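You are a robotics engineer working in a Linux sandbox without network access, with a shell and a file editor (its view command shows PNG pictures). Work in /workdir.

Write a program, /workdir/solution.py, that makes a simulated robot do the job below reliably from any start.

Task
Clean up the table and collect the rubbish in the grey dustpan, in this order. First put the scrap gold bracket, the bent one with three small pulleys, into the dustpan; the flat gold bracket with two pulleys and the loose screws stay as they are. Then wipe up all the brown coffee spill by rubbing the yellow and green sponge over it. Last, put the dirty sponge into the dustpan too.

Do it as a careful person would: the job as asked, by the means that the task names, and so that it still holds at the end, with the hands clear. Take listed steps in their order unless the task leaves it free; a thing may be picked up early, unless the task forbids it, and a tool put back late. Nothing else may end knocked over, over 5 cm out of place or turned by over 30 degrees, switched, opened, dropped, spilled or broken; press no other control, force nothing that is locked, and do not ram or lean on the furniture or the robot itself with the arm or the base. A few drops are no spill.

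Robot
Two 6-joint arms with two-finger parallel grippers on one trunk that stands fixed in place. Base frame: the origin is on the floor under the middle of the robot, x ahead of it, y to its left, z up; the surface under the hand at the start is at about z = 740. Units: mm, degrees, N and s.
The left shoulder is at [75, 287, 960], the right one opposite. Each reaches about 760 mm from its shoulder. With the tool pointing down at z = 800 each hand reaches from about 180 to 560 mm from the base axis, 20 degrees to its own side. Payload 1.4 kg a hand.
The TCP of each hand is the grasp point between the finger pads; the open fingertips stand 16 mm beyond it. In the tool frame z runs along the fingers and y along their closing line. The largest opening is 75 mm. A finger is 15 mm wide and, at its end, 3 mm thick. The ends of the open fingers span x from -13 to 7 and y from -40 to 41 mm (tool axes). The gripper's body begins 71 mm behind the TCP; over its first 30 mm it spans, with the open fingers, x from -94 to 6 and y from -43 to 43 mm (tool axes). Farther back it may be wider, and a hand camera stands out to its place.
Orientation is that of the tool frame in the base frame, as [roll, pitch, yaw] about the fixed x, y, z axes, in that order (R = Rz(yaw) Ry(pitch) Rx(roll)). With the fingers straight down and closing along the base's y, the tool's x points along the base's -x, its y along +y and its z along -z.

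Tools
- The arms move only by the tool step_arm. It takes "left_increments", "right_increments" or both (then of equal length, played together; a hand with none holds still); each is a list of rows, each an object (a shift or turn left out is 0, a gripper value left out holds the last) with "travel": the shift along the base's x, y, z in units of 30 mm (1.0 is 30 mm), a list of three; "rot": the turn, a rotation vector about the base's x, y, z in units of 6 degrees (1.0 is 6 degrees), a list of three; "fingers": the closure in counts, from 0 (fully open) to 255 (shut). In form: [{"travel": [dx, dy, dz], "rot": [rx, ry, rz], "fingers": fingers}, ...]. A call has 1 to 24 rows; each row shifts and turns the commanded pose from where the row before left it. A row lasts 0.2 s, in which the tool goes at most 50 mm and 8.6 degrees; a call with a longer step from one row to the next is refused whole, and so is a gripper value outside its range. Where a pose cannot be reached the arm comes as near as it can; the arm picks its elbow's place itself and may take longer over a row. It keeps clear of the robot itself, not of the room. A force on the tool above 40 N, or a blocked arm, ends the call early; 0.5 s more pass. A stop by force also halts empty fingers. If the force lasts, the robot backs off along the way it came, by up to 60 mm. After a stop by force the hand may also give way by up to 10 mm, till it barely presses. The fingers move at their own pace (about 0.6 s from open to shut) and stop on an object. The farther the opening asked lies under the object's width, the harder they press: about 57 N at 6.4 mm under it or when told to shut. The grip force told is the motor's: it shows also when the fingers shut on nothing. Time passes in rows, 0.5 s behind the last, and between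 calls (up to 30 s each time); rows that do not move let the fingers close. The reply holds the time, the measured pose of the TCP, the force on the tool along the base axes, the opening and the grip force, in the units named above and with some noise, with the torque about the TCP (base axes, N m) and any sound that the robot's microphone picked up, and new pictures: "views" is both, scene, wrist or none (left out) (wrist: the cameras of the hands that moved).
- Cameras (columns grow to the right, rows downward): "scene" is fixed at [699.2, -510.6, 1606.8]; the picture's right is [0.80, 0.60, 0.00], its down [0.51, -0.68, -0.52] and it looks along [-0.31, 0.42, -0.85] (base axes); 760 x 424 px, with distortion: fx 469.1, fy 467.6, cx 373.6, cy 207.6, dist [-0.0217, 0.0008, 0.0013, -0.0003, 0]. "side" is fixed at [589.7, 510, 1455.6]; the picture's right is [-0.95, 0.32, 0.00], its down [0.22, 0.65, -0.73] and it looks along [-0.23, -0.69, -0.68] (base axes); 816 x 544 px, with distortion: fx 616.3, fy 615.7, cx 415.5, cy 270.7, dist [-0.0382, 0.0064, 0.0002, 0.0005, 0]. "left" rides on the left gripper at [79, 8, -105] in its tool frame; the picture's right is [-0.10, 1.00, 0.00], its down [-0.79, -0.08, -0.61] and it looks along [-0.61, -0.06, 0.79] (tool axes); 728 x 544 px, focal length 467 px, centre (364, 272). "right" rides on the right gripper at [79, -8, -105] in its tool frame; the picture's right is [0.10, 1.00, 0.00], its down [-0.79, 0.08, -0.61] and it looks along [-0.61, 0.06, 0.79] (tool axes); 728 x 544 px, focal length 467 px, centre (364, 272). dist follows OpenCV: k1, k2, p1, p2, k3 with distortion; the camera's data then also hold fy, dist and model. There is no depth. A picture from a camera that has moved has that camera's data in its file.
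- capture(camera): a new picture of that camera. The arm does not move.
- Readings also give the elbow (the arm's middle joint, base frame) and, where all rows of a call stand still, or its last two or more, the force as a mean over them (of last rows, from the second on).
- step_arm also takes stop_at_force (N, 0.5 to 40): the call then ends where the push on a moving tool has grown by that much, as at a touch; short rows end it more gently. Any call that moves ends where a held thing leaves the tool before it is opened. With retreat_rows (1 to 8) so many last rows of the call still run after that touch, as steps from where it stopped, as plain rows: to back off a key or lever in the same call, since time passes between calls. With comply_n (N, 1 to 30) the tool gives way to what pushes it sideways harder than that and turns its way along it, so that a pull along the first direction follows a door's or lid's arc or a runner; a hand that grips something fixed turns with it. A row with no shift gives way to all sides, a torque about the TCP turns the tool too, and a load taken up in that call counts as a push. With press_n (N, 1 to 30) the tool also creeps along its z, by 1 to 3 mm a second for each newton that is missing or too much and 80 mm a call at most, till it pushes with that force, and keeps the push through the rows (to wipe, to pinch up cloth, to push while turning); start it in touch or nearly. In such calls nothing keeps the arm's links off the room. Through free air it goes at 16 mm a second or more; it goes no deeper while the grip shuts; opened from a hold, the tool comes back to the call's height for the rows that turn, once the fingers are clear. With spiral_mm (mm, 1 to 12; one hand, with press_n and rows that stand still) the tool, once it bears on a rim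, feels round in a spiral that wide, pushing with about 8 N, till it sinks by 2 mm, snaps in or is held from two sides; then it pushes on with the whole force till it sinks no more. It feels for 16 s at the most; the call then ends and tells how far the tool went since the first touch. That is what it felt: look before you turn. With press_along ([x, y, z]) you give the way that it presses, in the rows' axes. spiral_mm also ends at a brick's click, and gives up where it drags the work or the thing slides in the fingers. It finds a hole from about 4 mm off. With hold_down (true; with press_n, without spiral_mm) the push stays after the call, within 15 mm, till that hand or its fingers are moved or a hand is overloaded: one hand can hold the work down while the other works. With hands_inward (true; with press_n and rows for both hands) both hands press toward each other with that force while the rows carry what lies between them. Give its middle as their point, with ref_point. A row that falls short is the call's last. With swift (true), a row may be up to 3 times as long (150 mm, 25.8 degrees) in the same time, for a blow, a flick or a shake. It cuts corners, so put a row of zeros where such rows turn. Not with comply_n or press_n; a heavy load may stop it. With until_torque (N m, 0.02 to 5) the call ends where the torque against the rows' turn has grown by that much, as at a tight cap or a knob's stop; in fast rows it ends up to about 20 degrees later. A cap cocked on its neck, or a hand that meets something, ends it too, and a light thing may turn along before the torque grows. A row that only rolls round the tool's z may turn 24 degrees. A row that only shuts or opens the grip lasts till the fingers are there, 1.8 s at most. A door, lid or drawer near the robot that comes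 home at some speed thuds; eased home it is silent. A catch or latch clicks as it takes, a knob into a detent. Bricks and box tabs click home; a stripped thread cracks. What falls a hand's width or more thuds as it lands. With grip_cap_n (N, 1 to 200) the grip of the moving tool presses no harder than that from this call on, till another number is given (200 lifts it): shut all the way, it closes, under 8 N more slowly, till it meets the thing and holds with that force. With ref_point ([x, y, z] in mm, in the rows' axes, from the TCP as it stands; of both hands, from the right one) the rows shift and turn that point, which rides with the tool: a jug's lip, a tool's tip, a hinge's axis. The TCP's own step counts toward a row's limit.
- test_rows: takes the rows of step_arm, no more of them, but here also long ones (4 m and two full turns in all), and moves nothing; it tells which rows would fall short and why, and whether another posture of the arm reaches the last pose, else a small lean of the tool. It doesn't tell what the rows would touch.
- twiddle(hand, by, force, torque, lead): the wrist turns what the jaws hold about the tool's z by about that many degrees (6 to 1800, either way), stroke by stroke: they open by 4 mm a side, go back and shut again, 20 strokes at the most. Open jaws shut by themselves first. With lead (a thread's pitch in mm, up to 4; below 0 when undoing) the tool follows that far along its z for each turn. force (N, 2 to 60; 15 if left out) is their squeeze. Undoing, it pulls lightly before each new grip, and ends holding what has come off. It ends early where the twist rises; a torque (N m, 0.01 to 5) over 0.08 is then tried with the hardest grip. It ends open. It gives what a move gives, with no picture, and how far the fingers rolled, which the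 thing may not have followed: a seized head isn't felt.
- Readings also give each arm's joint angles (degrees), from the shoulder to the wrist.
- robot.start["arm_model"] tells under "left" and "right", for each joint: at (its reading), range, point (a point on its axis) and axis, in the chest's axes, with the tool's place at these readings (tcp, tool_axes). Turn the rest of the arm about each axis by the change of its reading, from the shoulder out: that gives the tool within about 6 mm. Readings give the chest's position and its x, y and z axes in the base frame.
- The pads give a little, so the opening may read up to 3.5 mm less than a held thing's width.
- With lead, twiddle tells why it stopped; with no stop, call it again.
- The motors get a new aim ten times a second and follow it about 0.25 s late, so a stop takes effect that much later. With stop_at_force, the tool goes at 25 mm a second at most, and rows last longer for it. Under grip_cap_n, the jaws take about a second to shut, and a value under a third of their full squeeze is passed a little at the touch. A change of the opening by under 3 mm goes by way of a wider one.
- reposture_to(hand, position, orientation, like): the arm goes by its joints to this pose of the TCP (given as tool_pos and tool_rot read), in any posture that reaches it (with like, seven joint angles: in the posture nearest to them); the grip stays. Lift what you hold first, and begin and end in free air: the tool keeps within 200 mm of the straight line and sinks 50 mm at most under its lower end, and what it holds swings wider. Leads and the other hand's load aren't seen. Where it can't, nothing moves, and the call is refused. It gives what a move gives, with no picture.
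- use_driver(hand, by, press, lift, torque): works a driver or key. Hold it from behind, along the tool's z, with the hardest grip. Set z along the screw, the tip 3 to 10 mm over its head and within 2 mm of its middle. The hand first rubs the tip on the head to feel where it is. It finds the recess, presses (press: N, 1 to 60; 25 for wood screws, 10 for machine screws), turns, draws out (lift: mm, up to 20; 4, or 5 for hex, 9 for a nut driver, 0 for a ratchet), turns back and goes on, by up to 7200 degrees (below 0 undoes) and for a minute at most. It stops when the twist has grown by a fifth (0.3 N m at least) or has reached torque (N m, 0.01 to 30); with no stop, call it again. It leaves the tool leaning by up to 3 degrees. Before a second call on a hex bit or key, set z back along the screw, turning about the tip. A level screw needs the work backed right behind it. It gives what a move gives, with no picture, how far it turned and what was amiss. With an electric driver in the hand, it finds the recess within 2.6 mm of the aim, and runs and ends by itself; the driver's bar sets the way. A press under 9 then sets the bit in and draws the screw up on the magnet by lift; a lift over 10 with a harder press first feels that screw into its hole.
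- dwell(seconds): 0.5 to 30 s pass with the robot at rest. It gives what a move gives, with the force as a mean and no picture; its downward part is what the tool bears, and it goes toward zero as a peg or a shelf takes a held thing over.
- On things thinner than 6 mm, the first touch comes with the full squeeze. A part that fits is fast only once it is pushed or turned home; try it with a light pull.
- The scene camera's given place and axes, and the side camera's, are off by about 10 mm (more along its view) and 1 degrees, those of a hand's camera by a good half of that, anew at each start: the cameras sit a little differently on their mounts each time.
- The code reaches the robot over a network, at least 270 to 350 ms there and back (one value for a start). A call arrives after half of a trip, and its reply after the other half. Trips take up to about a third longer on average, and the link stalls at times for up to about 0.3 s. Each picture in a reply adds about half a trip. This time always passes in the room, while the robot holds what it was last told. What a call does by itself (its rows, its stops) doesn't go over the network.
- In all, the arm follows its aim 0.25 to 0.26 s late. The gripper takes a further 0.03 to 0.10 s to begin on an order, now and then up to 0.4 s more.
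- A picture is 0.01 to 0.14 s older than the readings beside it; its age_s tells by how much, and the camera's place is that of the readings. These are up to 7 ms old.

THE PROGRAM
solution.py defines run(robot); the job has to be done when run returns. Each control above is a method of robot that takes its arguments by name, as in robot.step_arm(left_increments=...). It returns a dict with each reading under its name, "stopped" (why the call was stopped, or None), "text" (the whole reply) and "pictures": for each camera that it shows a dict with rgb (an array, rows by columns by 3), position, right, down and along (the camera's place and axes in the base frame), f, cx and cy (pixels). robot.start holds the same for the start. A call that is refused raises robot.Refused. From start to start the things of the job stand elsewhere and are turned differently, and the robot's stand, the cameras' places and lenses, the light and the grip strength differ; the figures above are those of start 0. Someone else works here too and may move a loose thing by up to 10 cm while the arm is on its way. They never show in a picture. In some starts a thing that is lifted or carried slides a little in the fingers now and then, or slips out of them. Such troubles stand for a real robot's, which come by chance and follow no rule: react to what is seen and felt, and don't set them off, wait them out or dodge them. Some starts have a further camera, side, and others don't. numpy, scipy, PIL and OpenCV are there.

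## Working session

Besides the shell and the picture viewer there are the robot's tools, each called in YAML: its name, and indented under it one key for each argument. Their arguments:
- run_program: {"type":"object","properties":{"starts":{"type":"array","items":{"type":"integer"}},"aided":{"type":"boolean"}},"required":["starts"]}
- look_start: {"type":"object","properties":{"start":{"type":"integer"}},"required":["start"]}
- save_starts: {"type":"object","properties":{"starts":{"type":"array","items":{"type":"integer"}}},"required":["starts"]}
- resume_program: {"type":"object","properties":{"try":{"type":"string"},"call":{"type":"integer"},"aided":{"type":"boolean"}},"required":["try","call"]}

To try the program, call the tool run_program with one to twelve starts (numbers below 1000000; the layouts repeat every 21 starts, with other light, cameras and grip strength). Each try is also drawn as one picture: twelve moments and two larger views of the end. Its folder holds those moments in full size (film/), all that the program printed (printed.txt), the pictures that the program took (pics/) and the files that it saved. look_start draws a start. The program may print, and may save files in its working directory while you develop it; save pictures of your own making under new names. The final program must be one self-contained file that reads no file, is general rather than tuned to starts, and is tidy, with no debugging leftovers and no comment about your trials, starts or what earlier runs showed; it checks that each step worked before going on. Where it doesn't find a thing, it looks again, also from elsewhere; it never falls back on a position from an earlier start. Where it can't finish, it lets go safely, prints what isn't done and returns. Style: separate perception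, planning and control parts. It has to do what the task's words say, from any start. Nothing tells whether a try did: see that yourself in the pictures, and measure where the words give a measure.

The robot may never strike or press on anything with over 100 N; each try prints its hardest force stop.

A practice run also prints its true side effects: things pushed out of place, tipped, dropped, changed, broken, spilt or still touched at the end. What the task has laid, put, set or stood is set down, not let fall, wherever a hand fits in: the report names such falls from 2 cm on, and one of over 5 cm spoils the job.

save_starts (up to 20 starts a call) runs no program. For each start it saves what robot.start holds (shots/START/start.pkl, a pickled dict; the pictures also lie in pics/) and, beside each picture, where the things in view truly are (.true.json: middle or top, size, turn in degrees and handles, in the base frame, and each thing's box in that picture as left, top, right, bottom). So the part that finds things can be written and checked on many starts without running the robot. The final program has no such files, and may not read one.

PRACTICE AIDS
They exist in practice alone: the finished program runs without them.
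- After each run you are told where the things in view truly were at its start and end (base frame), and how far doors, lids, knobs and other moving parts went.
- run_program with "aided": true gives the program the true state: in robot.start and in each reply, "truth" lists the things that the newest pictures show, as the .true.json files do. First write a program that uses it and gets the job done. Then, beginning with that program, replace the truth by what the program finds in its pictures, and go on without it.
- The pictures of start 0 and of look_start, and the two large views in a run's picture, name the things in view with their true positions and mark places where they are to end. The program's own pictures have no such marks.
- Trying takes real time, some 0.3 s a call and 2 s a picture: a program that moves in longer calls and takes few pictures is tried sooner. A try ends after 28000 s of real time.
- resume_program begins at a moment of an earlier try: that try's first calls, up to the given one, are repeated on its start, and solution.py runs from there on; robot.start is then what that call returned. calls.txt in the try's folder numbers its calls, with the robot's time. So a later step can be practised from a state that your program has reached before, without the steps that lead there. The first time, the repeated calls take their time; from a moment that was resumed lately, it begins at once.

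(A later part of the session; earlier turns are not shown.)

```bash
cd /workdir/dev; cat p1.py
```

```text
# --------------------------------------------------------------------------------------------------
# Perception
# --------------------------------------------------------------------------------------------------

def disc(radius):
    size = 2 * max(1, int(round(radius))) + 1
    return cv2.getStructuringElement(cv2.MORPH_ELLIPSE, (size, size))


def opened(mask, radius):
    return cv2.morphologyEx(np.uint8(mask), cv2.MORPH_OPEN, disc(radius))


def closed(mask, radius):
    return cv2.morphologyEx(np.uint8(mask), cv2.MORPH_CLOSE, disc(radius))


def grown(mask, radius):
    return cv2.dilate(np.uint8(mask), disc(radius)) > 0


def picture_axes(picture):
    return np.column_stack([picture["right"], picture["down"], picture["along"]])


class View:
    """A picture with its camera's place, and its colours measured against the table's own."""

    def __init__(self, picture, origin, axes, white=None):
        self.origin, self.axes = np.asarray(origin, float), axes
        self.focal = np.array([picture["f"], picture.get("fy", picture["f"])])
        self.middle = np.array([picture["cx"], picture["cy"]]) - 0.5
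        self.radial = np.asarray(picture.get("dist", (0.0, 0.0)), float)[:2]
        rgb = cv2.GaussianBlur(np.asarray(picture["rgb"], np.float32), (0, 0), 0.8)
        self.visible = np.zeros(rgb.shape[:2], np.uint8)
        self.visible[1:-1, 1:-1] = 1
        table = self._table_colour(rgb)
        self.white = table / table.mean() if white is None else white
        logs = np.log(rgb / self.white + 6).astype(np.float32)
        self.red = logs[..., 0] - logs[..., 1]
        self.yellow = logs[..., 1] - logs[..., 2]
        self.warm = self.red + self.yellow
        self.light = (rgb.mean(axis=2) / table.mean()).astype(np.float32)

    def _table_colour(self, rgb):
        grid = Grid(WORK_LOW, WORK_HIGH, 6.0)
        colours = self.top_down(rgb, grid)[self.top_down(self.visible, grid) > 0]
        if len(colours) < 100:
            colours = rgb[::8, ::8].reshape(-1, 3)
        light = colours.sum(axis=1)
        return np.median(colours[light >= np.median(light)], axis=0) + 1e-3

    def _stretch(self, flat):
        squared = np.minimum(np.sum(flat ** 2, axis=-1, keepdims=True), 2.0)
        return 1 + self.radial[0] * squared + self.radial[1] * squared ** 2

    def project(self, points):
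        local = (np.asarray(points, float) - self.origin) @ self.axes
        flat = local[..., :2] / np.maximum(local[..., 2:], 5.0)
        return flat * self._stretch(flat) * self.focal + self.middle

    def rays(self, pixels):
        flat = bent = (np.asarray(pixels, float) - self.middle) / self.focal
        for _ in range(3):
            flat = bent / self._stretch(flat)
        return np.concatenate([flat, np.ones_like(flat[..., :1])], axis=-1) @ self.axes.T

    def to_plane(self, pixels, z=TABLE_Z):
        rays = self.rays(pixels)
        return self.origin + rays * (z - self.origin[2]) / np.minimum(rays[..., 2:], -1e-3)

    def top_down(self, layer, grid, z=TABLE_Z):
        pixels = self.project(grid.points(z)).astype(np.float32)
        return cv2.remap(layer, pixels[..., 0], pixels[..., 1], cv2.INTER_LINEAR)

    def pixel_size(self, point):
        return (point - self.origin) @ self.axes[:, 2] / self.focal[0]

    def silhouette(self, *parts):
        """A mask of convex parts, each given by its corners."""
        mask = np.zeros_like(self.visible)
        for corners in parts:
            pixels = np.clip(self.project(corners), -4000, 4000)
            cv2.fillConvexPoly(mask, cv2.convexHull(np.int32(pixels * 4)), 1, shift=2)
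        return mask

    def filled(self, outline):
        return cv2.fillPoly(np.zeros_like(self.visible), [outline], 1) > 0

    def hide(self, parts, margin):
        self.visible[grown(self.silhouette(*parts), margin)] = 0

    def share_in_sight(self, thing):
        return cv2.mean(self.visible, self.silhouette(*thing.parts() or [thing.points()]))[0]

    def outlines(self, mask):
        """The outline of each patch of a mask, and which of its points are true edges."""
        clear = cv2.erode(self.visible, disc(2))
        found, _ = cv2.findContours(np.uint8(mask) & self.visible, cv2.RETR_EXTERNAL,
                                    cv2.CHAIN_APPROX_NONE)
        found = [outline[:, 0] for outline in found if len(outline) >= 12]
        return [(outline, clear[outline[:, 1], outline[:, 0]] > 0) for outline in found]

    def coffee(self):
        return (self.red > 0.2) & (self.yellow > self.red) & (self.yellow < 3.5 * self.red)

    def green(self):
        return (self.red < -0.15) & (self.yellow > 0.08)

    def gold(self):
        return (self.yellow > 0.15) & (np.abs(self.red) < 0.06 + 0.18 * self.yellow)


def principal_box(points, smear):
    """Centre, direction, length and width of an outline that a slanting view has smeared."""
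    moments = cv2.moments(np.float32(points[:, :2]))
    spread = np.array([[moments["mu20"], moments["mu11"]], [moments["mu11"], moments["mu02"]]])
    spread = spread / moments["m00"] - np.outer(smear[:2], smear[:2]) / 16
    yaw = np.degrees(np.arctan2(2 * spread[0, 1], spread[0, 0] - spread[1, 1])) / 2
    axes = turn("Z", yaw)
    local = points @ axes
    length, width, _ = np.sqrt(np.maximum(np.ptp(local, axis=0) ** 2 - (smear @ axes) ** 2, 0))
    return axes @ (local.min(axis=0) + local.max(axis=0)) / 2, yaw, length, width


def find_spills(view):
    """The largest puddle of coffee with the smaller ones round it, if all of them are in sight."""
    patches = [(view.to_plane(outline), true.all())
               for outline, true in view.outlines(opened(view.coffee(), 1))]
    patches = [patch for patch in patches if in_work_area(patch[0].mean(axis=0))]
    largest = max((points for points, _ in patches), key=flat_area, default=None)
    if largest is None or flat_area(largest) < 1000:
        return []
    patches = [patch for patch in patches if apart(patch[0][::4, None], largest[::4]).min() < 15]
    outlines, whole = zip(*patches)
    return [Spill.around(np.vstack(outlines))] if all(whole) else []


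def follow_spill(view, spill):
    """Where the middle of a known spill appears, though other things may hide most of it."""
    grid = spill.surroundings(160)
    coffee = view.top_down(view.coffee() & view.visible, grid)
    warm = cv2.GaussianBlur(view.top_down(view.warm, grid), (0, 0), 1)
    bare = opened((warm > -0.03) & (warm < 0.2) & view.top_down(view.visible, grid), 4)
    pattern = cv2.GaussianBlur(np.float32(grid.filled(spill.outline)), (0, 0), 3)
    wet, dry = (cv2.filter2D(np.float32(mask), -1, pattern / pattern.sum(),
                             borderType=cv2.BORDER_CONSTANT).ravel() for mask in (coffee, bare))
    best = np.argmax(wet - dry)
    note("match", wet[best], dry[best])  #D
    return grid.points().reshape(-1, 3)[best] if wet[best] > 0.15 else None


def complete_spill(view, spill):
    """A known spill as this view shows it, if it shows more of it."""
    seen = [other for other in find_spills(view) if apart(other.centre, spill.centre) < 30]
    return max([spill, *seen], key=lambda option: flat_area(option.outline))


def find_stains(view, spill):
    """Places round a wiped spill that are still tinted, and the share of it that is in sight."""
    grid = spill.surroundings(100)
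    wetted = grid.filled(spill.outline)
    seen = ~grown(view.top_down(view.visible, grid) == 0, 3)
    if not seen[wetted].any():
        return np.empty((0, 3)), 0.0
    # Shadows are slightly warmer than the lit table; the second term cancels that.
    tint = view.warm + 0.1 * np.log(np.clip(view.light, 0.3, 1.0))
    tint = cv2.GaussianBlur(view.top_down(tint, grid), (0, 0), 1.2)
    tint -= np.median(tint[seen])
    foreign = grown(opened(view.top_down(np.uint8(view.green() | view.gold()), grid), 2), 8)
    film = opened(tint > 0.04, 2) & grown(wetted, 8)
    drops = (tint > 0.12) & (view.top_down(view.red, grid) > 0.07) & grown(wetted, 40)
    stains = grid.points()[(film | drops) & seen & ~foreign > 0]
    return stains if len(stains) >= 4 else stains[:0], float(np.mean((seen & (tint > -0.08))[wetted]))


def fit_sponge(view, pixels, size, corner, yaws):
    """Fits a rounded box on the table to edge pixels; gives it and its mean misfit."""
    levels = np.array([view.to_plane(pixels, TABLE_Z + z) for z in np.linspace(1, size[2], 9)])
    core = np.array(size[:2]) / 2 - corner

    def misfit(pose):
        x, y, yaw, swell = pose
        beyond = np.abs((levels - [x, y, 0]) @ turn("Z", yaw))[..., :2] - core
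        distance = np.linalg.norm(np.maximum(beyond, 0), axis=-1) + np.minimum(beyond.max(-1), 0)
        return np.append(distance.min(axis=0) - corner - swell, [swell / 2] * (len(pixels) // 4))

    x, y, _ = levels[4].mean(axis=0)
    best = min((least_squares(misfit, [x, y, yaw, 0.0], loss="soft_l1", max_nfev=30)
                for yaw in yaws), key=lambda fit: fit.cost)
    sponge = Thing(at_height(best.x, TABLE_Z + size[2] / 2), best.x[2], size)
    return sponge, float(np.mean(np.abs(best.fun)))


def find_sponges(view, last=None):
    """Patches with the sponge's colours and shape, lying flat or on a long side; best first."""
    green, yellow = view.green(), view.gold() & (view.yellow > 0.3)
    length, width, height = SPONGE_SIZE
    yaws = (0.0, 45.0, 90.0, 135.0) if last is None else (last.yaw,)
    found = []
    for outline, true in view.outlines(opened(closed(green | yellow, 2), 2)):
        points = view.to_plane(outline, TABLE_Z + height / 2)
        middle = points.mean(axis=0)
        if not in_work_area(middle) or not 2500 < flat_area(points) < 25000 or true.sum() < 20:
            continue
        pad = opened(view.filled(outline) & green, 1) > 0
        # The scouring pad's green is a bluish one, though less so in deep shade.
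        bluish = view.yellow[pad] < -view.red[pad] * np.interp(view.light[pad], [0.2, 0.3], [1.1, 0.85])
        if pad.any() and bluish.mean() < 0.5:
            continue
        pixels = outline[true][::max(1, true.sum() // 120)]
        flat = fit_sponge(view, pixels, SPONGE_SIZE, SPONGE_CORNER, yaws)
        on_edge = fit_sponge(view, pixels, (length, height, width), 2.0, yaws)
        stands_on_edge = last.size != SPONGE_SIZE if last else on_edge[1] < 0.5 * flat[1]
        sponge, misfit = on_edge if stands_on_edge else flat
        mottling = np.std(np.log(view.light[pad])) if pad.any() else 0.2
        if misfit < 6.0:
            found.append((misfit + 10 * mottling, replace(sponge, whole=true.mean() > 0.6)))
    return [sponge for _, sponge in sorted(found, key=lambda pair: pair[0])]


def bracket_shape(rest):
    """The bent bracket's parts as it rests in one way, counted from the middle of its box."""
    wheel = np.array([PULLEY_RADIUS * heading(yaw) + z * UP
                      for yaw in range(0, 360, 45) for z in (-2, 2)])
    parts = [combinations(*box) for box in BRACKET_BOXES] + [wheel + hub for hub in BRACKET_PULLEYS]
    parts = [part @ turn("YX", rest).T for part in parts]
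    low, high = np.vstack(parts).min(axis=0), np.vstack(parts).max(axis=0)
    return tuple(part - at_height((low + high) / 2, low[2] + BRACKET_SIZE[2] / 2) for part in parts)


def fit_bracket(view, guesses, steps):
    """Matches the bracket's silhouette to what is yellow, by steps in yaw, x, y and perhaps z."""
    yellow = np.float32(np.interp(view.yellow, [0.08, 0.24], [-1, 1]) * view.visible)
    simplex = np.vstack([np.zeros(len(steps)), np.diag(steps)])

    def changed(guess, change):
        shift = np.append(change[1:], 0)[:3]
        return replace(guess, centre=guess.centre + shift, yaw=guess.yaw + change[0])

    def mismatch(change, guess):
        mask = view.silhouette(*changed(guess, change).parts())
        return -cv2.mean(yellow, mask)[0] * cv2.countNonZero(mask)

    def improved(guess):
        fit = minimize(mismatch, simplex[0], args=(guess,), method="Nelder-Mead",
                       options={"initial_simplex": simplex, "xatol": 0.3, "fatol": 20})
        return fit.fun, changed(guess, fit.x)

    _, best = min(map(improved, guesses), key=lambda pair: pair[0])
    return improved(best)[1]


def find_brackets(view, last=None):
    """Gold patches of a bracket's size, glints included; the stoutest first.

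    Seen from near by, they get the bent bracket's shape. Given where it was last seen, it is only
    followed from there, in height as well.
    """
    height = BRACKET_SIZE[2]
    gold = view.gold() & (view.light > 0.08)
    if last:
        guesses = [replace(last, centre=last.centre + z * UP) for z in (0, -8, 8)]
        bracket = fit_bracket(view, guesses, [8, 4, 4, 4])
        covered = view.silhouette(*bracket.parts()) & view.visible
        return [bracket] if cv2.mean(np.uint8(gold), covered)[0] > 0.45 else []
    foreign = grown(opened(view.green() | view.coffee(), 1), 3)
    glints = (view.light > 1.3 * cv2.blur(view.light, (41, 41))) & (view.light > 1.15)
    found = []
    for outline, true in view.outlines(opened(closed(gold | glints & grown(gold, 3), 1), 1)):
        points = view.to_plane(outline, TABLE_Z + height / 2)
        if not 280 < flat_area(points) < 3500 or foreign[outline[:, 1], outline[:, 0]].mean() > 0.25:
            continue
        ray = view.rays(outline.mean(axis=0))
        centre, yaw, length, width = principal_box(points, 0.75 * height * ray / ray[2])
        dull = view.yellow[view.filled(outline)].mean() < 0.19
        if dull or not in_work_area(centre) or not 35 < length < 120:
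            continue
        bracket = Thing(centre, yaw, (length, width, height), true.mean() > 0.9)
        if view.pixel_size(centre) < 1.0:
            guesses = [replace(bracket, yaw=yaw + flip, shape=bracket_shape(rest))
                       for rest in BRACKET_RESTS for flip in (0, 180)]
            bracket = fit_bracket(view, guesses, [12, 4, 4])
        found.append(bracket)
    return sorted(found, key=lambda thing: -thing.size[1])


class PanMatcher:
    """Matches the dustpan's silhouette to what is bluer than the table, and its lip to the dark."""

    def __init__(self, view):
        self.view, self.known = view, view.visible * ~(view.green() | view.gold())
        warm = cv2.GaussianBlur(view.warm, (0, 0), 1.0)
        grey = np.minimum(np.interp(warm, [-0.3, -0.22, -0.05, -0.02], [-1, 1, 1, -1]),
                          np.interp(view.light, [0.22, 0.4], [-0.5, 1]))
        black = np.minimum(np.interp(warm, [-0.3, -0.2, 0, 0.05], [-1, 2, 2, -1]),
                           np.interp(view.light, [0.38, 0.6], [1.5, -1]))
        self.tones = np.float32([grey, grey, black]) * self.known

    def _agreement(self, pan):
        """The mean agreement and the number of pixels for the body, the handle and the lip."""
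        body, handle, lip = (self.view.silhouette(part) & self.known for part in pan.parts())
        masks = cv2.subtract(body, lip), cv2.subtract(handle, body), lip
        return np.array([(cv2.mean(tone, mask)[0], cv2.countNonZero(mask))
                         for tone, mask in zip(self.tones, masks)])

    def _mismatch(self, pose):
        return -self._agreement(Dustpan.at(*pose)).prod(axis=1) @ [1.0, 2.0, 1.0]

    def _fit(self, guesses):
        steps = np.vstack([np.zeros(3), np.diag([15.0, 15.0, 8.0])])
        fits = (minimize(self._mismatch, guess, method="Nelder-Mead",
                         options={"initial_simplex": guess + steps, "xatol": 0.3, "fatol": 5})
                for guess in guesses)
        return Dustpan.at(*min(fits, key=lambda fit: fit.fun).x)

    def _evidence(self, pan):
        """The share of a dustpan that is in sight, and how well its body and its lip agree."""
        in_sight = self.view.top_down(self.view.visible, BENCH)[pan.heights(BENCH.points()) > 0]
        body, _, lip = self._agreement(pan)[:, 0]
        note("pan", pan.origin, pan.yaw, in_sight.sum(), body, lip)  #D
        return in_sight.sum() / max(in_sight.size, 1), body, lip

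    def support(self, pan):
        in_sight, body, lip = self._evidence(pan)
        return in_sight * (body + lip / 2)

    def find(self):
        likeness = self.view.top_down(self.tones[0], BENCH, TABLE_Z + 15).clip(0)
        likeness = cv2.blur(likeness, (79, 79), borderType=cv2.BORDER_CONSTANT)
        middle = BENCH.xy.reshape(-1, 2)[np.argmax(likeness)]
        guesses = [np.append(middle - (PAN_LIP + PAN_BACK) / 2 * heading(yaw)[:2], yaw)
                   for yaw in range(0, 360, 10)]
        pan = self._fit(min(quarter, key=self._mismatch) for quarter in np.array_split(guesses, 4))
        in_sight, body, lip = self._evidence(pan)
        return [pan] if in_sight > 0.6 and body > 0.35 and lip > 0.3 else []

    def confirms(self, pan):
        """Tells whether the dustpan, which may be half hidden, appears where it is thought to be."""
        followed = self._fit([np.append(pan.origin[:2], pan.yaw)])
        in_sight, body, _ = self._evidence(followed)
        return in_sight > 0.3 and body > 0.35 and followed.stands_like(pan)


def find_dustpans(*views):
    """The dustpan that agrees best with all the views, if any of them shows one."""
    matchers = [PanMatcher(view) for view in views]
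    pans = [pan for matcher in matchers for pan in matcher.find()]
    if not pans:
        return []
    best = max(pans, key=lambda pan: sum(matcher.support(pan) for matcher in matchers))
    alike = [pan.origin for pan in pans if pan.stands_like(best)]
    return [Dustpan(np.mean(alike, axis=0), best.yaw)]


def find_threads(view):
    """A mask of fine lines, such as a cord's, followed from where they are clear into where they fade."""
    blue = view.light * np.exp(-view.warm) + 0.1
    contrast = 1 - blue / cv2.morphologyEx(blue, cv2.MORPH_CLOSE, disc(3))
    faint = contrast > 0.02 + 5 * np.median(contrast)
    _, labels = cv2.connectedComponents(np.uint8(grown(faint, 3)))
    clear_pixels = np.bincount(labels.ravel(), contrast.ravel() > 0.08)
    return (closed(faint, 2) > 0) & (clear_pixels[labels] > 50)


def find_clutter(view, known_parts):
    """Where the bench shows anything but bare table and the known parts, and where it was seen."""
    size = view.pixel_size(view.to_plane(view.middle * [1.0, 0.6]))
    around = cv2.morphologyEx(view.light, cv2.MORPH_CLOSE, disc(np.clip(5 / size, 2, 12)))
    coloured = (np.abs(view.warm) > 0.16) & (view.light < 1.0)
    odd = (view.light < 0.7 * around) | (view.light < 0.3) | coloured | find_threads(view)
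    seen = (view.visible > 0) & ~grown(view.silhouette(*known_parts), 3 / size)
    spread = max(1, round(BENCH.cell / size))
    share = cv2.blur(np.float32(odd & seen), (spread, spread))
    return view.top_down(share, BENCH, TABLE_Z + 3) > 0.15, view.top_down(view.visible, BENCH) > 0


def rides_along(before, after, space):
    """Whether a gold thing in that space looks the same to a hand's camera after the hand has moved."""
    mask = before.gold() & (before.silhouette(space) > 0)
    note("rides", mask.sum(), np.corrcoef(before.light[mask], after.light[mask])[0, 1] if mask.sum() > 9 else 0)  #D
    return mask.sum() > 1500 and np.corrcoef(before.light[mask], after.light[mask])[0, 1] > 0.7


def find_fingertips(views, expected):
    """The pixels of both open fingertips: the tops of what stays dark in all the views."""
    light = np.max([view.light for view in views], axis=0)
    tips = []
    for column, row in np.int32(expected):
        left, top = column - 70, row - 50
        dark = np.uint8(light[top:top + 150, left:left + 140] < 0.62)
        _, labels, stats, _ = cv2.connectedComponentsWithStats(dark)
        if len(stats) < 2:
            return None
        rows, columns = np.nonzero(labels == 1 + np.argmax(stats[1:, cv2.CC_STAT_AREA]))
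        if rows.min() == 0 or np.sum(rows == rows.min() + 12) > 30:
            return None
        tips.append((left + columns[rows < rows.min() + 4].mean(), top + rows.min() - 0.5))
    return np.array(tips)


@dataclass
class Shot:
    """A hand camera's picture with the tool's pose and opening as they were read."""

    picture: dict
    pose: Pose
    opening: float


class HandEye:
    """Corrects an arm's readings for its hand's tilt, shift and sag and its camera's seat."""

    def __init__(self, shot, shoulder):
        self.mount = shot.pose.to_tool(np.asarray(shot.picture["position"], float))
        self.axes = shot.pose.rotation.T @ picture_axes(shot.picture)
        self.shoulder, self.white = shoulder, None
        self.tilt, self.shift, self.sag = np.zeros(3), np.zeros(3), 0.0

    def _tilted(self, pose, tilt):
        """The pose turned about the wrist, by a rotation vector that swings round with the arm."""
        wrist = pose.position + pose.rotation @ WRIST
        return pose.turned(turn_by(turn("Z", bearing(wrist - self.shoulder)) @ tilt), wrist)

    def corrected(self, pose):
        return self._tilted(pose, self.tilt).shifted(self.shift - self.sag * UP)

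    def as_read(self, pose):
        return self._tilted(pose.shifted(self.sag * UP - self.shift), -self.tilt)

    def _camera(self, shot):
        pose = self.corrected(shot.pose)
        return pose.position + pose.rotation @ self.mount, pose.rotation @ self.axes

    def view(self, shot):
        view = View(shot.picture, *self._camera(shot), self.white)
        view.hide(map(self.corrected(shot.pose).to_base, hand_parts(shot.opening)[:3]), 5)
        return view

    def seat_camera(self, shots):
        """Places the camera on the hand so that the open fingertips appear where they are seen."""
        views = [self.view(shot) for shot in shots]
        self.white = np.median([view.white for view in views], axis=0)
        pose = self.corrected(shots[0].pose)
        tips = find_fingertips(views, views[0].project(pose.to_base(OPEN_FINGERTIPS)))
        note("tips", tips)  #D
        if tips is not None:
            rays = views[0].rays(tips) @ pose.rotation
            rays /= rays[:, 2:]
            depth = np.ptp(OPEN_FINGERTIPS[:, 1]) / np.linalg.norm(rays[1] - rays[0])
            mount = OPEN_FINGERTIPS.mean(axis=0) - depth * rays.mean(axis=0)
            note("mount", mount - self.mount)  #D
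            if np.linalg.norm(mount - self.mount) < 25:
                self.mount = mount

    def level(self, shots, spill):
        """Finds the tilt and shift that put the spill at its place in all the shots, if it can."""
        views = [(shot, self.view(shot)) for shot in shots]
        sightings = [(shot, view, view.project(centre)) for shot, view in views
                     if (centre := follow_spill(view, spill)) is not None]
        if len(sightings) < 3:
            return False

        def places(tilt):
            self.tilt = tilt
            for shot, view, _ in sightings:
                view.origin, view.axes = self._camera(shot)
            return np.array([view.to_plane(pixel) for _, view, pixel in sightings])

        def scatter(tilt):
            return np.append((places(tilt) - places(tilt).mean(axis=0)) / 1.5, tilt / 4.0)

        fit = least_squares(scatter, np.full(3, 0.1))
        self.shift = self.shift + spill.centre - places(fit.x)[-1]
        note("tilt", fit.x, "shift", self.shift, fit.fun[:-3].reshape(-1, 3)[:, :2].ravel() * 2)  #D
        return True
```

```bash
cd /workdir/dev; cat p2.py
```

```text
# --------------------------------------------------------------------------------------------------
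# Planning
# --------------------------------------------------------------------------------------------------

def pads_on_middle(thing, poses, _opening):
    """Moves poses, without lifting them, to grip a thing's middle; gives them with their costs."""
    poses = poses.shifted((thing.centre - poses.position - poses.rotation @ PAD_MIDDLE) * LEVEL)
    return poses.shifted(poses.centring_shift(thing.centre)), 200 * poses.rotation[:, 2, 1] ** 2


def pads_on_tube(bracket, poses, opening):
    """Moves poses to grip as much of the bracket's tube as they can clear of its pulleys."""
    tube, _, *others = bracket.parts()
    end, outward = tube[4:].mean(axis=0), heading(bracket.yaw)
    rise = poses.tip_rise(opening - TUBE_WIDTH)
    poses = poses.shifted((end - poses.position) * LEVEL - rise)
    for _ in range(5):
        fouling = poses.pad_depth(np.vstack(others)).max(axis=1) + PULLEY_CLEARANCE
        poses = poses.shifted(np.outer(fouling, outward))
        poses = poses.shifted(poses.centring_shift(end))
    unit = combinations(np.linspace(0, 1, 20), [0, 1], np.linspace(0, 1, 10))
    walls = tube[0] + unit @ (tube[[4, 2, 1]] - tube[0])
    held = np.mean(poses.pad_depth(walls - PULLEY_CLEARANCE * outward) > 0, axis=1)
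    return poses.shifted(rise), 0.2 / (held + 0.02) ** 3


@dataclass(frozen=True)
class Grip:
    """A family of ways to set the fingers round a thing."""

    place_pads: Callable
    skews: range      # angles between the thing's length and the finger pads
    slants: range     # slopes of the closing line
    pitches: range    # leans of the fingers about the closing line
    opening: float    # of the fingers before they close
    tolerance: float  # of their place along the pads
    cost: float = 0.0


@dataclass(frozen=True)
class Kind:
    """How one kind of thing is recognised, gripped and laid in the dustpan."""

    name: str
    find: Callable
    least_width: float  # of its outline
    tip_height: float   # of the fingertips over the table while they grip
    squeeze: float      # the opening asked while it is held, as a share of its width
    pan_places: tuple   # offsets from the dustpan's middle line
    grips: tuple


BRACKET = Kind(
    "bracket", find_brackets, BENT_WIDTH, tip_height=0.0, squeeze=0.0, pan_places=(-56, 56),
    grips=(Grip(pads_on_tube, range(1), range(-35, 36, 7), range(-12, 43, 6),
                opening=40.0, tolerance=3.5),
           Grip(pads_on_middle, range(-36, 37, 12), range(-16, 17, 8), range(-10, 46, 5),
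                opening=56.0, tolerance=6.0, cost=6.0),
           Grip(pads_on_middle, range(-90, 90, 10), range(-16, 17, 8), range(0, 49, 12),
                opening=FULL_OPENING, tolerance=6.0, cost=45.0)))
SPONGE = Kind(
    "sponge", find_sponges, 0.0, tip_height=7.0, squeeze=0.56, pan_places=(-40, -20, 0, 20, 40),
    grips=(Grip(pads_on_middle, range(1), range(-8, 9, 4), range(-6, 31, 6),
                opening=FULL_OPENING, tolerance=10.0),))


class Reach:
    """The postures of one arm: azimuth, then pitch, swing and roll of the wrist."""

    def __init__(self, base):
        self.base = base

    @staticmethod
    def rotation(azimuth, pitch=0.0, swing=0.0, roll=0.0):
        angles = np.stack(np.broadcast_arrays(azimuth, -pitch, swing, roll), axis=-1)
        return turn("ZYX", angles[..., :3]) @ turn("XYZ", angles[..., 1:] * UP) @ FINGERS_DOWN

    def azimuth(self, point):
        return bearing(point - self.base)

    def posture(self, pose):
        azimuth = self.azimuth(pose.position + pose.rotation @ WRIST)
        frame = self.rotation(azimuth) @ FINGERS_DOWN
        wrist = np.swapaxes(frame, -1, -2) @ pose.rotation @ FINGERS_DOWN
        pitch, swing, roll = Rotation.from_matrix(wrist).as_euler("YXZ", degrees=True).T
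        return np.array([azimuth, -pitch, swing, roll])

    def slack(self, pose):
        """About how many mm are left before the arm is stretched or a joint is at its stop."""
        azimuth, pitch, swing, roll = self.posture(pose)
        wrist = pose.position + pose.rotation @ WRIST
        out = apart(wrist, self.base) - SHOULDER_OFFSET - WRIST_LINK * np.sin(np.radians(pitch))
        up = wrist[..., 2] - self.base[2] + WRIST_LINK * np.cos(np.radians(pitch))
        span = np.hypot(out, up)
        cosine = (span ** 2 + FOREARM ** 2 - UPPER_ARM ** 2) / (2 * span * FOREARM)
        forearm = np.degrees(np.arctan2(up, out) - np.arccos(np.clip(cosine, -1, 1)))
        angles = [69 - np.abs(azimuth), 87 - np.abs(76.2 + forearm - pitch), 75 - np.abs(swing),
                  116 - np.abs(roll)]
        return np.min([510 - span, out - 120, 3 * np.min(angles, axis=0)], axis=0)

    def strain(self, *poses):
        """The cost of working at these poses; infinite where one is out of reach."""
        slack = np.min([self.slack(pose) for pose in poses], axis=0)
        return np.where(slack < 2, np.inf, np.maximum(30 - slack, 0) ** 2 / 25)

    def drawn_in(self, pose):
        """The pose, moved toward the shoulder if it is out of reach."""
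        inward = -heading(self.posture(pose)[0])
        options = (pose.shifted(distance * inward) for distance in range(0, 100, 4))
        return next((option for option in options if self.slack(option) > 0), pose)


class Terrain:
    """How high the things on the bench reach, with sloping margins round them."""

    def __init__(self, pan, clutter, things=(), with_handle=True):
        points = BENCH.points()
        heights = np.where(clutter, CLUTTER_HEIGHT, 0.0)
        if pan is None:
            heights[:] = PAN_HANDLE_TOP
        else:
            walls = pan.heights(points, with_handle)
            heights = np.where(grown(walls > 0, 3), walls, heights)
        for thing in things:
            heights = np.maximum(heights, thing.size[2] * (thing.inside(points) > 0))
        heights = cv2.dilate(np.float32(heights), disc(1))
        for step in range(10):
            neighbours = disc(1) if step % 2 else np.ones((3, 3), np.uint8)
            heights = np.maximum(heights, cv2.dilate(heights, neighbours) - 2 * BENCH.cell)
        self.heights, self.clutter = heights, points[clutter]

    def snag(self, thing):
        """The direction from a thing's middle to what lies against it; it fades with the gap."""
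        gaps = -thing.inside(self.clutter)
        near = self.clutter[gaps < SNAG_GAP]
        if len(near) < 7:
            return np.zeros(3)
        return heading(bearing(near.mean(axis=0) - thing.centre)) * (1 - gaps.min() / SNAG_GAP)

    def depth(self, pose, body, least=0.0):
        """How deep points of the tool dip into the terrain, which is taken as at least so high."""
        points = pose.to_base(body)
        heights = np.maximum(BENCH.sample(self.heights, points), least)
        return np.max(TABLE_Z + heights - points[..., 2], axis=-1)


@dataclass
class Grasp:
    """A pose of the hand round a thing that rests on the bench."""

    kind: Kind
    grip: Grip
    thing: Thing
    pose: Pose
    cost: float = 0.0

    @property
    def squeezed(self):
        return self.kind.squeeze * self.thing.size[1]

    def load(self):
        return self.pose.to_tool(self.thing.points(5))

    def poses_for(self, centres, yaws):
        """The hand's poses when the thing is stood at these places with these directions."""
        turns = turn("XYZ", np.multiply.outer(yaws - self.thing.yaw, UP))
        return self.pose.turned(turns, self.thing.centre).shifted((centres - self.thing.centre) * LEVEL)

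    def moved(self, centre, yaw, cost=0.0):
        thing = replace(self.thing, centre=at_height(centre, self.thing.centre[2]), yaw=yaw)
        return replace(self, thing=thing, pose=self.poses_for(centre, yaw), cost=cost)


def visiting_strain(reach, pose):
    """The cost of coming down to a pose, touching the bench there and leaving again."""
    return reach.strain(pose.shifted(-15 * UP), pose.shifted(25 * UP), pose.drawn_back(70))


def plan_grasps(reach, kind, thing, terrain, failures=()):
    """The grasps that an arm can reach, from the cheapest on; those like a failed one cost more."""
    line_of_sight = np.outer(np.linspace(0.3, 0.9, 7), CAMERA)
    grasps = []
    for grip in kind.grips:
        offset, flip, slant, pitch = combinations(grip.skews, [0, 180], grip.slants, grip.pitches).T
        angles = np.column_stack([thing.yaw + offset + flip, slant, -pitch])
        poses = Pose(np.zeros_like(angles), turn("ZXY", angles) @ FINGERS_DOWN)
        body = hand_points(grip.opening)
        poses.position[:, 2] = TABLE_Z + kind.tip_height - poses.to_base(body)[..., 2].min(axis=1)
        poses, costs = grip.place_pads(thing, poses, grip.opening)
        costs += grip.cost + 0.008 * (pitch - 6) ** 2 + 0.015 * slant ** 2 + 0.25 * np.abs(offset)
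        costs += np.maximum(terrain.depth(poses, body) + kind.tip_height, 0)
        costs += 0.3 * np.maximum(terrain.depth(poses, line_of_sight), 0)
        costs += visiting_strain(reach, poses)
        # The end that is not held swings as the fingers close, and would drag a cord along.
        costs -= 0.9 * (poses.position - thing.centre) @ terrain.snag(thing)
        for failed in failures:
            alike = np.linalg.norm(poses.rotation - failed.pose.rotation, axis=(1, 2)) < 0.3
            costs += (failed.grip == grip) * (3.0 + 4.0 * alike)
        grasps += [Grasp(kind, grip, thing, poses[index], costs[index])
                   for index in np.flatnonzero(np.isfinite(costs))]
    return sorted(grasps, key=lambda grasp: grasp.cost)


def plan_set_downs(reach, grasp, places, terrain):
    """The ways to stand a held thing at one of the places, from the cheapest on."""
    index, yaws = combinations(range(len(places)), range(-180, 180, 15)).T
    centres = places[np.int32(index)]
    poses = grasp.poses_for(centres, grasp.thing.yaw + yaws)
    body = np.vstack([hand_points(grasp.grip.opening), grasp.load()])
    costs = visiting_strain(reach, poses) + 0.01 * np.abs(reach.posture(poses)[3])
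    strays = [(0 * UP, 1.0)] + [(14 * heading(yaw), 0.3) for yaw in range(0, 360, 90)]
    for stray, weight in strays:
        costs += weight * np.maximum(terrain.depth(poses.shifted(stray), body) - PAN_FLOOR, 0)
    return [grasp.moved(centres[index], grasp.thing.yaw + yaws[index], costs[index])
            for index in np.argsort(costs)[:60] if np.isfinite(costs[index])]


def pan_places(pan, kind):
    return pan.to_base(combinations([38, 28, 46], kind.pan_places, [0]))


def free_places(terrain, near):
    """The roomiest places on the bench round a place, on the robot's side of it."""
    places = near + combinations(range(-90, 1, 30), range(-150, 151, 25), [0])
    room = np.array([radius * heading(yaw) for radius in (25, 55) for yaw in range(0, 360, 20)])
    crowding = BENCH.sample(terrain.heights, places[:, None] + room).max(axis=1)
    return places[np.argsort(crowding + 0.05 * apart(places, near))[:8]]


def kept_off(places, body, obstacle, side, gap):
    """The places, moved to one side as far as a body round them needs to clear an obstacle."""
    limit = np.max(obstacle @ side) + gap - np.min(body @ side)
    return places + np.multiply.outer(np.maximum(limit - places @ side, 0), side)


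def plan_zigzags(grasp, yaw, spill, pan, gap):
    """For each side of the dustpan's handle: a hub, a place to come down at, and the stroke ends.

    The sponge fits under the handle, but it cannot be lowered or lifted there.
    """
    axes = turn("Z", yaw)
    low, high = np.min(spill.dirt @ axes, axis=0), np.max(spill.dirt @ axes, axis=0)
    span = np.maximum((high - low - grasp.thing.size) / 2 + WIPE_OVERLAP, [12, 25, 0])
    zigzag = ((low + high) / 2 + combinations([-1, 0, 1], [-1, 1], [0]) * span) @ axes.T
    pose, handle = grasp.poses_for(np.zeros(3), yaw), pan.parts()[1]
    hand = pose.to_base(hand_points(grasp.squeezed))
    hand = hand[hand[:, 2] < TABLE_Z + PAN_HANDLE_TOP + 12]
    loaded = np.vstack([hand, pose.to_base(grasp.load())])
    # Brushed from the side the handle swings a little; pushed on its end it would shift the pan.
    for side, way_in in ((0, 0), (180, 180), (90, 180), (270, 180)):
        places = kept_off(np.vstack([spill.centre, zigzag]), hand, handle, heading(pan.yaw + side),
                          max(gap, 4) if side == way_in else gap)
        if apart(places[0], spill.centre) < SPONGE_SIZE[0]:
            entry = kept_off(places[0], loaded, handle, heading(pan.yaw + way_in), 30)
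            yield np.insert(places, 1, entry, axis=0)


@dataclass
class Wipe:
    entry: Pose
    stroke_ends: Pose
    cost: float


def plan_wipe(reach, grasp, yaw, zigzag, dirt, ground):
    """Draws a zigzag in toward its hub until it is in reach and clear of what lies on the bench."""
    hub, ends = zigzag[0], zigzag[1:]
    options = hub + np.multiply.outer(np.linspace(0, 1, 9), ends - hub)
    poses = grasp.poses_for(options.reshape(-1, 3), np.full(options.size // 3, yaw))
    strains = reach.strain(poses.shifted(-WIPE_DEPTH * UP)).reshape(options.shape[:2])
    depths = np.maximum(ground.depth(poses, hand_points(grasp.squeezed)),
                        ground.depth(poses, grasp.load()) - 1).reshape(strains.shape)
    free = np.logical_and.accumulate(np.isfinite(strains) & (depths <= 0))
    if not free[-1, 0]:
        return None
    chosen = free.sum(axis=0) - 1, np.arange(len(ends))
    overlap = np.max([Thing(end, yaw, grasp.thing.size).inside(dirt)
                      for end in options[chosen][1:]], axis=0)
    missed = np.clip(WIPE_OVERLAP - overlap, 0, 2 * WIPE_OVERLAP)
    poses = grasp.poses_for(options[chosen], np.full(len(ends), yaw))
    roll = np.abs(reach.posture(poses)[3]).mean()
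    cost = missed.max() + 5 * missed.mean() + strains[chosen].max() + 0.02 * roll
    return Wipe(poses[0], poses[1:], cost)


def plan_wipes(reach, grasp, spill, pan, gap, ground):
    """Zigzags that carry the sponge out over what is left of a spill, from the cheapest on."""
    yaws = grasp.thing.yaw + np.arange(-180, 180, 15)
    slacks = reach.slack(grasp.poses_for(spill.centre, yaws))
    wipes = [plan_wipe(reach, grasp, yaw, zigzag, spill.dirt, ground)
             for yaw in yaws[slacks > -20] for zigzag in plan_zigzags(grasp, yaw, spill, pan, gap)]
    return sorted(filter(None, wipes), key=lambda wipe: wipe.cost)


def choose_grasp(grasps, plan_uses):
    """The grasp that is cheapest together with the best use that can be made of it."""
    best = None
    for grasp in grasps[:40]:
        if best is not None and grasp.cost > best.cost - 1:
            break
        for use in plan_uses(grasp)[:1]:
            if best is None or grasp.cost + use.cost < best.cost:
                best = replace(grasp, cost=grasp.cost + use.cost)
    return best


def plan_look(reach, mount, target, distance, aside=0.0, rolls=(0,)):
    """The steepest pose from which the hand's camera sees a place beyond the fingertips."""
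    sight = turn("Y", -22 + 14 * abs(aside)) @ UP + [0, aside, 0]
    pitch, roll, farther = combinations(range(-20, 56, 5), rolls, [0, 40, 80, 140, 220, 320]).T
    rotations = reach.rotation(reach.azimuth(target), pitch, -15 * np.sin(np.radians(roll)), roll)
    offsets = mount + np.outer(distance + farther, sight)
    poses = Pose(target - np.einsum("nij,nj->ni", rotations, offsets), rotations)
    slopes = np.degrees(np.arccos(-(rotations @ sight)[:, 2] / np.linalg.norm(sight)))
    too_low = poses.position[:, 2] < TABLE_Z + 90
    costs = slopes + 0.15 * (farther + np.abs(roll)) + 10 * np.maximum(10 - reach.slack(poses), 0)
    return poses[np.argmin(costs + 500 * too_low)]


def plan_rest(reach):
    position = reach.base + [230, 0.1 * reach.base[1], 20]
    return Pose(position, reach.rotation(reach.azimuth(position)))


def plan_travel(reach, start, goal, body, terrain):
    """Poses along the straight way to a goal, raised where the terrain requires it."""
    first, last = reach.posture(start), reach.posture(goal)
    count = 2 + int(max(apart(start.position, goal.position) / 20, np.abs(last - first).max() / 7))
    poses = Pose(np.linspace(start.position, goal.position, count),
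                 reach.rotation(*np.linspace(first, last, count).T))
    lifts = np.maximum(terrain.depth(poses, body, CLUTTER_HEIGHT) + TRAVEL_CLEARANCE, 0)
    poses = poses.shifted(np.outer(maximum_filter1d(lifts, 5), UP))
    return [reach.drawn_in(poses[index]) for index in range(count)]


def plan_rows(start, poses, stride):
    """Cuts a way into poses that lie no more than one row apart."""
    steps = []
    for pose in poses:
        shift, rotation = start.way_to(pose)
        count = 1 + int(max(np.linalg.norm(shift) / stride, np.linalg.norm(rotation) / 8))
        steps += [Pose(start.position + share * shift, turn_by(share * rotation) @ start.rotation)
                  for share in np.arange(1, count + 1) / count]
        start = pose
    return steps
```

```bash
cd /workdir/dev; sed -n 1,330p p3.py
```

```text
# --------------------------------------------------------------------------------------------------
# Control
# --------------------------------------------------------------------------------------------------

class Trouble(Exception):
    """A step went wrong in a way that another attempt may mend."""


# A fit that breaks down on a poor picture is a setback like any other.
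SETBACKS = (Trouble, ArithmeticError, ValueError, cv2.error)


class Arm:
    """One arm's readings, the pose that it was last told, and its simple moves."""

    def __init__(self, robot, side):
        self.robot, self.side, self.reply = robot, side, robot.start
        joints = robot.start["arm_model"][side]["point"]
        self.shoulder = at_height(joints[0], joints[1][2]) + robot.start["chest position"]
        self.command = self.reading
        self.eye = HandEye(self._shot(), self.shoulder)
        self.grasp = None

    def read(self, name):
        return np.asarray(self.reply[f"{self.side}_{name}"], float)

    @property
    def reach(self):
        return Reach(self.shoulder + self.eye.shift)

    @property
    def reading(self):
        return Pose(self.read("tool_pos"), turn("xyz", self.read("tool_rot")))

    @property
    def pose(self):
        return self.eye.corrected(self.reading)

    @property
    def aim(self):
        return self.eye.corrected(self.command)

    @property
    def opening(self):
        return float(self.read("width"))

    def feels_load(self):
        return self.opening > 3 and self.read("grip_force") > 2.5

    def sees_load(self):
        view = self.look()
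        between = self.pose.to_base(combinations([-25, 35], [-15, 15], [0, 25]))
        share = np.mean((view.gold() | view.green())[view.silhouette(between) > 0])
        check(self.grasp.kind.name, None, f"held {share:.2f} w {self.opening}", view, self)  #D
        return share > 0.05 and self.read("grip_force") > 2.5

    def parts(self):
        """Convex parts that enclose the arm and its hand."""
        frame = self.reach.rotation(*self.reach.posture(self.pose)[:2])
        wrist = self.pose.to_base(WRIST) + WRIST_MOTORS @ frame.T
        links = ([self.reach.base, self.read("elbow")], [self.read("elbow"), wrist[0]], wrist)
        cube = combinations(*[[-45, 45]] * 3) @ frame.T
        return ([self.pose.to_base(part) for part in hand_parts(self.opening)]
                + [np.vstack([joint + cube for joint in link]) for link in links])

    def _shot(self):
        pictures = self.reply.get("pictures") or self.robot.capture(camera=self.side)["pictures"]
        return Shot(pictures[self.side], self.reading, self.opening)

    def _settle(self):
        """Makes the pose that is read the commanded one, as is needed after a call that fell short."""
        self.command = self.reading
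        with suppress(self.robot.Refused):
            self.reply = self.robot.reposture_to(
                hand=self.side, position=self.read("tool_pos").tolist(),
                orientation=self.read("tool_rot").tolist(), like=self.read("joint angles").tolist())

    def _send(self, rows, **options):
        """Plays rows and tells whether all of them were carried out."""
        try:
            self.reply = self.robot.step_arm(**{f"{self.side}_increments": rows}, **options)
            stopped = self.reply["stopped"]
        except self.robot.Refused as refusal:
            stopped = str(refusal)
        trace(self, rows, options)  #D
        if not stopped and "out of reach" not in self.reply["text"]:
            return True
        self._settle()
        # The robot reports a loss also when a thing merely settles between the fingers.
        if stopped and ("left the tool" not in stopped or self.grasp and not self.feels_load()):
            raise Trouble(f"the {self.side} arm was stopped: {stopped}")
        return False

    def follow(self, poses, stride=35.0, opening=None):
        """Goes through the poses and tells whether it got to the last."""
        fingers = {} if opening is None else {"fingers": closure(opening)}
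        steps = plan_rows(self.command, [self.eye.as_read(pose) for pose in poses], stride)
        for first in range(0, len(steps), ROWS_PER_CALL):
            rows = []
            for step in steps[first:first + ROWS_PER_CALL]:
                shift, rotation = self.command.way_to(step)
                rows.append({"travel": (shift / 30).tolist(), "rot": (rotation / 6).tolist(),
                             **fingers})
                self.command = step
            if not self._send(rows):
                return False
        return True

    def nudge(self, shift, stride=12.0):
        return self.follow([self.aim.shifted(shift)], stride)

    def set_fingers(self, opening):
        for _ in range(3):
            if self._send([{"fingers": closure(opening)}, {}, {}, {}], grip_cap_n=GRIP_FORCE):
                break

    def pinch(self, opening):
        """Closes the fingers gently from that opening, with their lower tip on the bench."""
        sink = -self.pose.tip_rise(PINCH_STEP)
        rows = [{"travel": (sink / 30).tolist(), "fingers": closure(width)}
                for width in np.arange(opening, 0, -PINCH_STEP)]
        self.command = self.command.shifted(len(rows) * sink)
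        self._send(rows, grip_cap_n=PINCH_FORCE)

    def shoot(self):
        self._send([{}], views="wrist")
        return self._shot()

    def look(self):
        return self.eye.view(self.shoot())

    def travel(self, goal, terrain, opening=FULL_OPENING):
        """Goes to a pose, or to as near over it as is safe, and arrives there from above."""
        if self.grasp:
            body, opening = np.vstack([hand_points(self.opening), self.grasp.load()]), None
        else:
            body = hand_points(max(self.opening, opening))
        for _ in range(3):
            if self.follow(plan_travel(self.reach, self.aim, goal, body, terrain), opening=opening):
                break
        if apart(self.pose.position, goal.position) > 30:
            raise Trouble(f"the {self.side} arm did not get where it was sent")

    def lower(self, goal, direction):
        """Feels its way down a line through the goal until the hand rests; gives its height over it."""
        slope, lost = direction / -direction[2], 0.0
        height = self.pose.position[2] - goal.position[2]
        for _ in range(30):
            step = np.clip(height / 3, 6, 15)
            astray = (goal.position - height * slope - self.pose.position) * (height > 10)
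            onward = (np.clip(height, 0, step) * slope + 0.7 * astray) * LEVEL
            if not self.nudge(onward - step * UP, stride=8.0) and not self.grasp:
                raise Trouble(f"the {self.side} arm is at the end of its reach")
            before, height = height, self.pose.position[2] - goal.position[2]
            lost = lost + step - (before - height) if before - height < step / 2 else 0.0
            lag = self.pose.position[2] - self.aim.position[2]
            if lost > 7 and lag > np.interp(height, [8, 20], [11, 26]):
                self.nudge((lost - 3) * UP)
                return height
            if height < -25:
                break
        raise Trouble(f"the {self.side} hand did not meet the bench")

    def rise(self, height):
        """Lifts the hand by a little, however much the joints stick."""
        z = self.pose.position[2] + height
        self.nudge((z - self.aim.position[2]) * UP)
        for _ in range(6):
            missing = z - self.pose.position[2]
            if missing < 1.5:
                break
            self.nudge(max(missing, 4.0) * UP)

    def withdraw(self):
        """Backs the open hand out along its fingers, or lifts what it holds straight up."""
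        for _ in range(3):
            missing = TABLE_Z + LIFT_HEIGHT - self.pose.position[2]
            if missing < 5:
                break
            lag = max(self.pose.position[2] - self.aim.position[2], 0)
            freed = self.aim.shifted((lag + 8) * UP)
            way = [freed.shifted(rise * UP) if self.grasp else freed.drawn_back(rise)
                   for rise in np.linspace(0, missing, 4)]
            if self.follow([self.reach.drawn_in(pose) for pose in way], stride=14.0):
                break

    def shake_off(self):
        """Lifts the open hand a little, and shakes it for as long as a thing clings to a finger."""
        before, space = self.look(), self.pose.to_base(combinations([-40, 50], [-50, 50], [0, 35]))
        self.rise(10.0)
        axis = self.reading.rotation[:, 2]
        rows = [{"rot": (axis * angle / 6).tolist()} for angle in (12, *[-24, 24] * 9, -12, 0)]
        for _ in range(15):
            if not rides_along(before, self.look(), space):
                return
            self._send(rows, swift=True)

    def let_go(self):
        opening, self.grasp = self.grasp.grip.opening, None
        self.set_fingers(opening)
        self.shake_off()
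        self.withdraw()


def closure(opening):
    return int(round(255 * np.clip(1 - opening / FULL_OPENING, 0, 1)))


class Cleanup:
    """The job, step by step, with what is known of the bench."""

    def __init__(self, robot):
        self.robot = robot
        self.arms = [Arm(robot, side) for side in ("left", "right")]
        self.camera_shifts = {name: np.zeros(3) for name in ("side", "scene")
                              if name in robot.start["pictures"]}
        self.clutter = np.zeros(BENCH.shape, bool)
        self.pan = None
        self.spill = None
        self.things = {}
        self.failed_grasps = []
        self.wiping_passes = 0

    # ---- Looking and getting about

    def other(self, arm):
        return self.arms[1 - self.arms.index(arm)]

    def arm_near(self, place):
        return min(self.arms, key=lambda arm: apart(arm.reach.base, place))

    def terrain(self, without=None, with_handle=True, avoided=False):
        things = [thing for kind, thing in self.things.items() if kind is not without]
        return Terrain(self.pan, self.clutter | avoided, things, with_handle)

    def rest(self, arm):
        pose = plan_rest(arm.reach)
        if np.linalg.norm(arm.pose.position - pose.position) > 30:
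            arm.travel(pose, self.terrain())

    def send(self, arm, pose, opening=FULL_OPENING):
        if not self.other(arm).grasp:
            self.rest(self.other(arm))
        arm.travel(pose, self.terrain(), opening)

    def shoot(self, arm, place, distance, aside=0.0, rolls=(0,)):
        self.send(arm, plan_look(arm.reach, arm.eye.mount, place, distance, aside, rolls))
        return arm.shoot()

    def look_at(self, arm, place, distance=250.0):
        return arm.eye.view(self.shoot(arm, place, distance, rolls=(0, -45, 45, -80, 80)))

    def fixed_view(self, name):
        picture = self.robot.capture(camera=name)["pictures"][name]
        view = View(picture, self.camera_shifts[name] + picture["position"], picture_axes(picture))
        view.hide([part for arm in self.arms for part in arm.parts()], 2)
        return view

    def fixed_views(self):
        return map(self.fixed_view, self.camera_shifts)

    def clear_views(self):
        """The fixed cameras' views with both arms out of the way."""
        for arm in self.arms:
            self.rest(arm)
        return list(self.fixed_views())

    def searching_views(self):
        """Ever more laborious looks: by the fixed cameras, then by the hands from many places."""
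        yield from self.fixed_views()
        yield from self.clear_views()
        for arm in self.arms[::-1]:
            for x, share in ((420, 0.1), (420, 1.0), (600, 1.2), (620, 0.3)):
                if not arm.grasp:
                    yield self.look_at(arm, np.array([x, share * arm.reach.base[1], TABLE_Z]), 420)

    def search(self, find):
        return (found for view in self.searching_views() for found in find(view))

    def recognise(self, kind, view, lenience=0.0):
        return [thing for thing in kind.find(view) if thing.size[1] > kind.least_width - lenience]

    def map_clutter(self, view, thing):
        parts = [*self.pan.parts(margin=15), widened(self.spill.outline, 20),
                 replace(thing, size=np.add(thing.size, [6, 4, 0])).points()]
        clutter, seen = find_clutter(view, parts)
        near = seen & (apart(BENCH.xy, view.origin) < 1.7 * (view.origin[2] - TABLE_Z))
        self.clutter[near] = clutter[near]

    def note_pan(self, views):
        """Takes the dustpan's place from these views; what lies in it goes along."""
        for pan in find_dustpans(*views):
            before, self.pan = self.pan, pan
            for thing in self.things.values():
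                if before.holds(thing.centre):
                    thing.centre = self.pan.to_base(before.to_own(thing.centre))
        check("pan", self.pan)  #D

    def pan_is_in_place(self):
        """Tells whether the dustpan is seen where it stood; if not, it is looked for anew."""
        if any(PanMatcher(view).confirms(self.pan) for view in self.fixed_views()):
            return True
        print("PAN DOUBT"); note("PAN DOUBT")  #D
        self.note_pan(self.clear_views())
        return False

    def align_fixed_cameras(self):
        """Makes them agree on the spill's place; one that does not see it is used no more."""
        centres = zip(self.camera_shifts, [follow_spill(view, self.spill) for view in self.clear_views()])
        shifts = {name: self.camera_shifts[name] + self.spill.centre - centre
                  for name, centre in centres if centre is not None}
        self.camera_shifts = shifts or self.camera_shifts

    def survey(self):
        """Finds the dustpan and the spill, and makes all the cameras agree on the spill's place."""
        self.pan = next(self.search(find_dustpans), None)
        self.spill = self.spill or next(self.search(find_spills), None)
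        if self.pan is None or self.spill is None:
            raise Trouble(f"the {'dustpan' if self.spill else 'spill'} was not found")
        for arm in self.arms:
            looks = ((370, 0.3), (370, -0.3), (290, 0.0), (220, 0.0))
            shots = [self.shoot(arm, self.spill.centre, *look) for look in looks]
            arm.eye.seat_camera(shots)
            if not arm.eye.level(shots, self.spill):
                self.spill = None
                raise Trouble(f"the {arm.side} hand's camera did not see the spill")
            self.spill = complete_spill(arm.eye.view(shots[-1]), self.spill)
        self.align_fixed_cameras()
        self.note_pan(self.clear_views())
```

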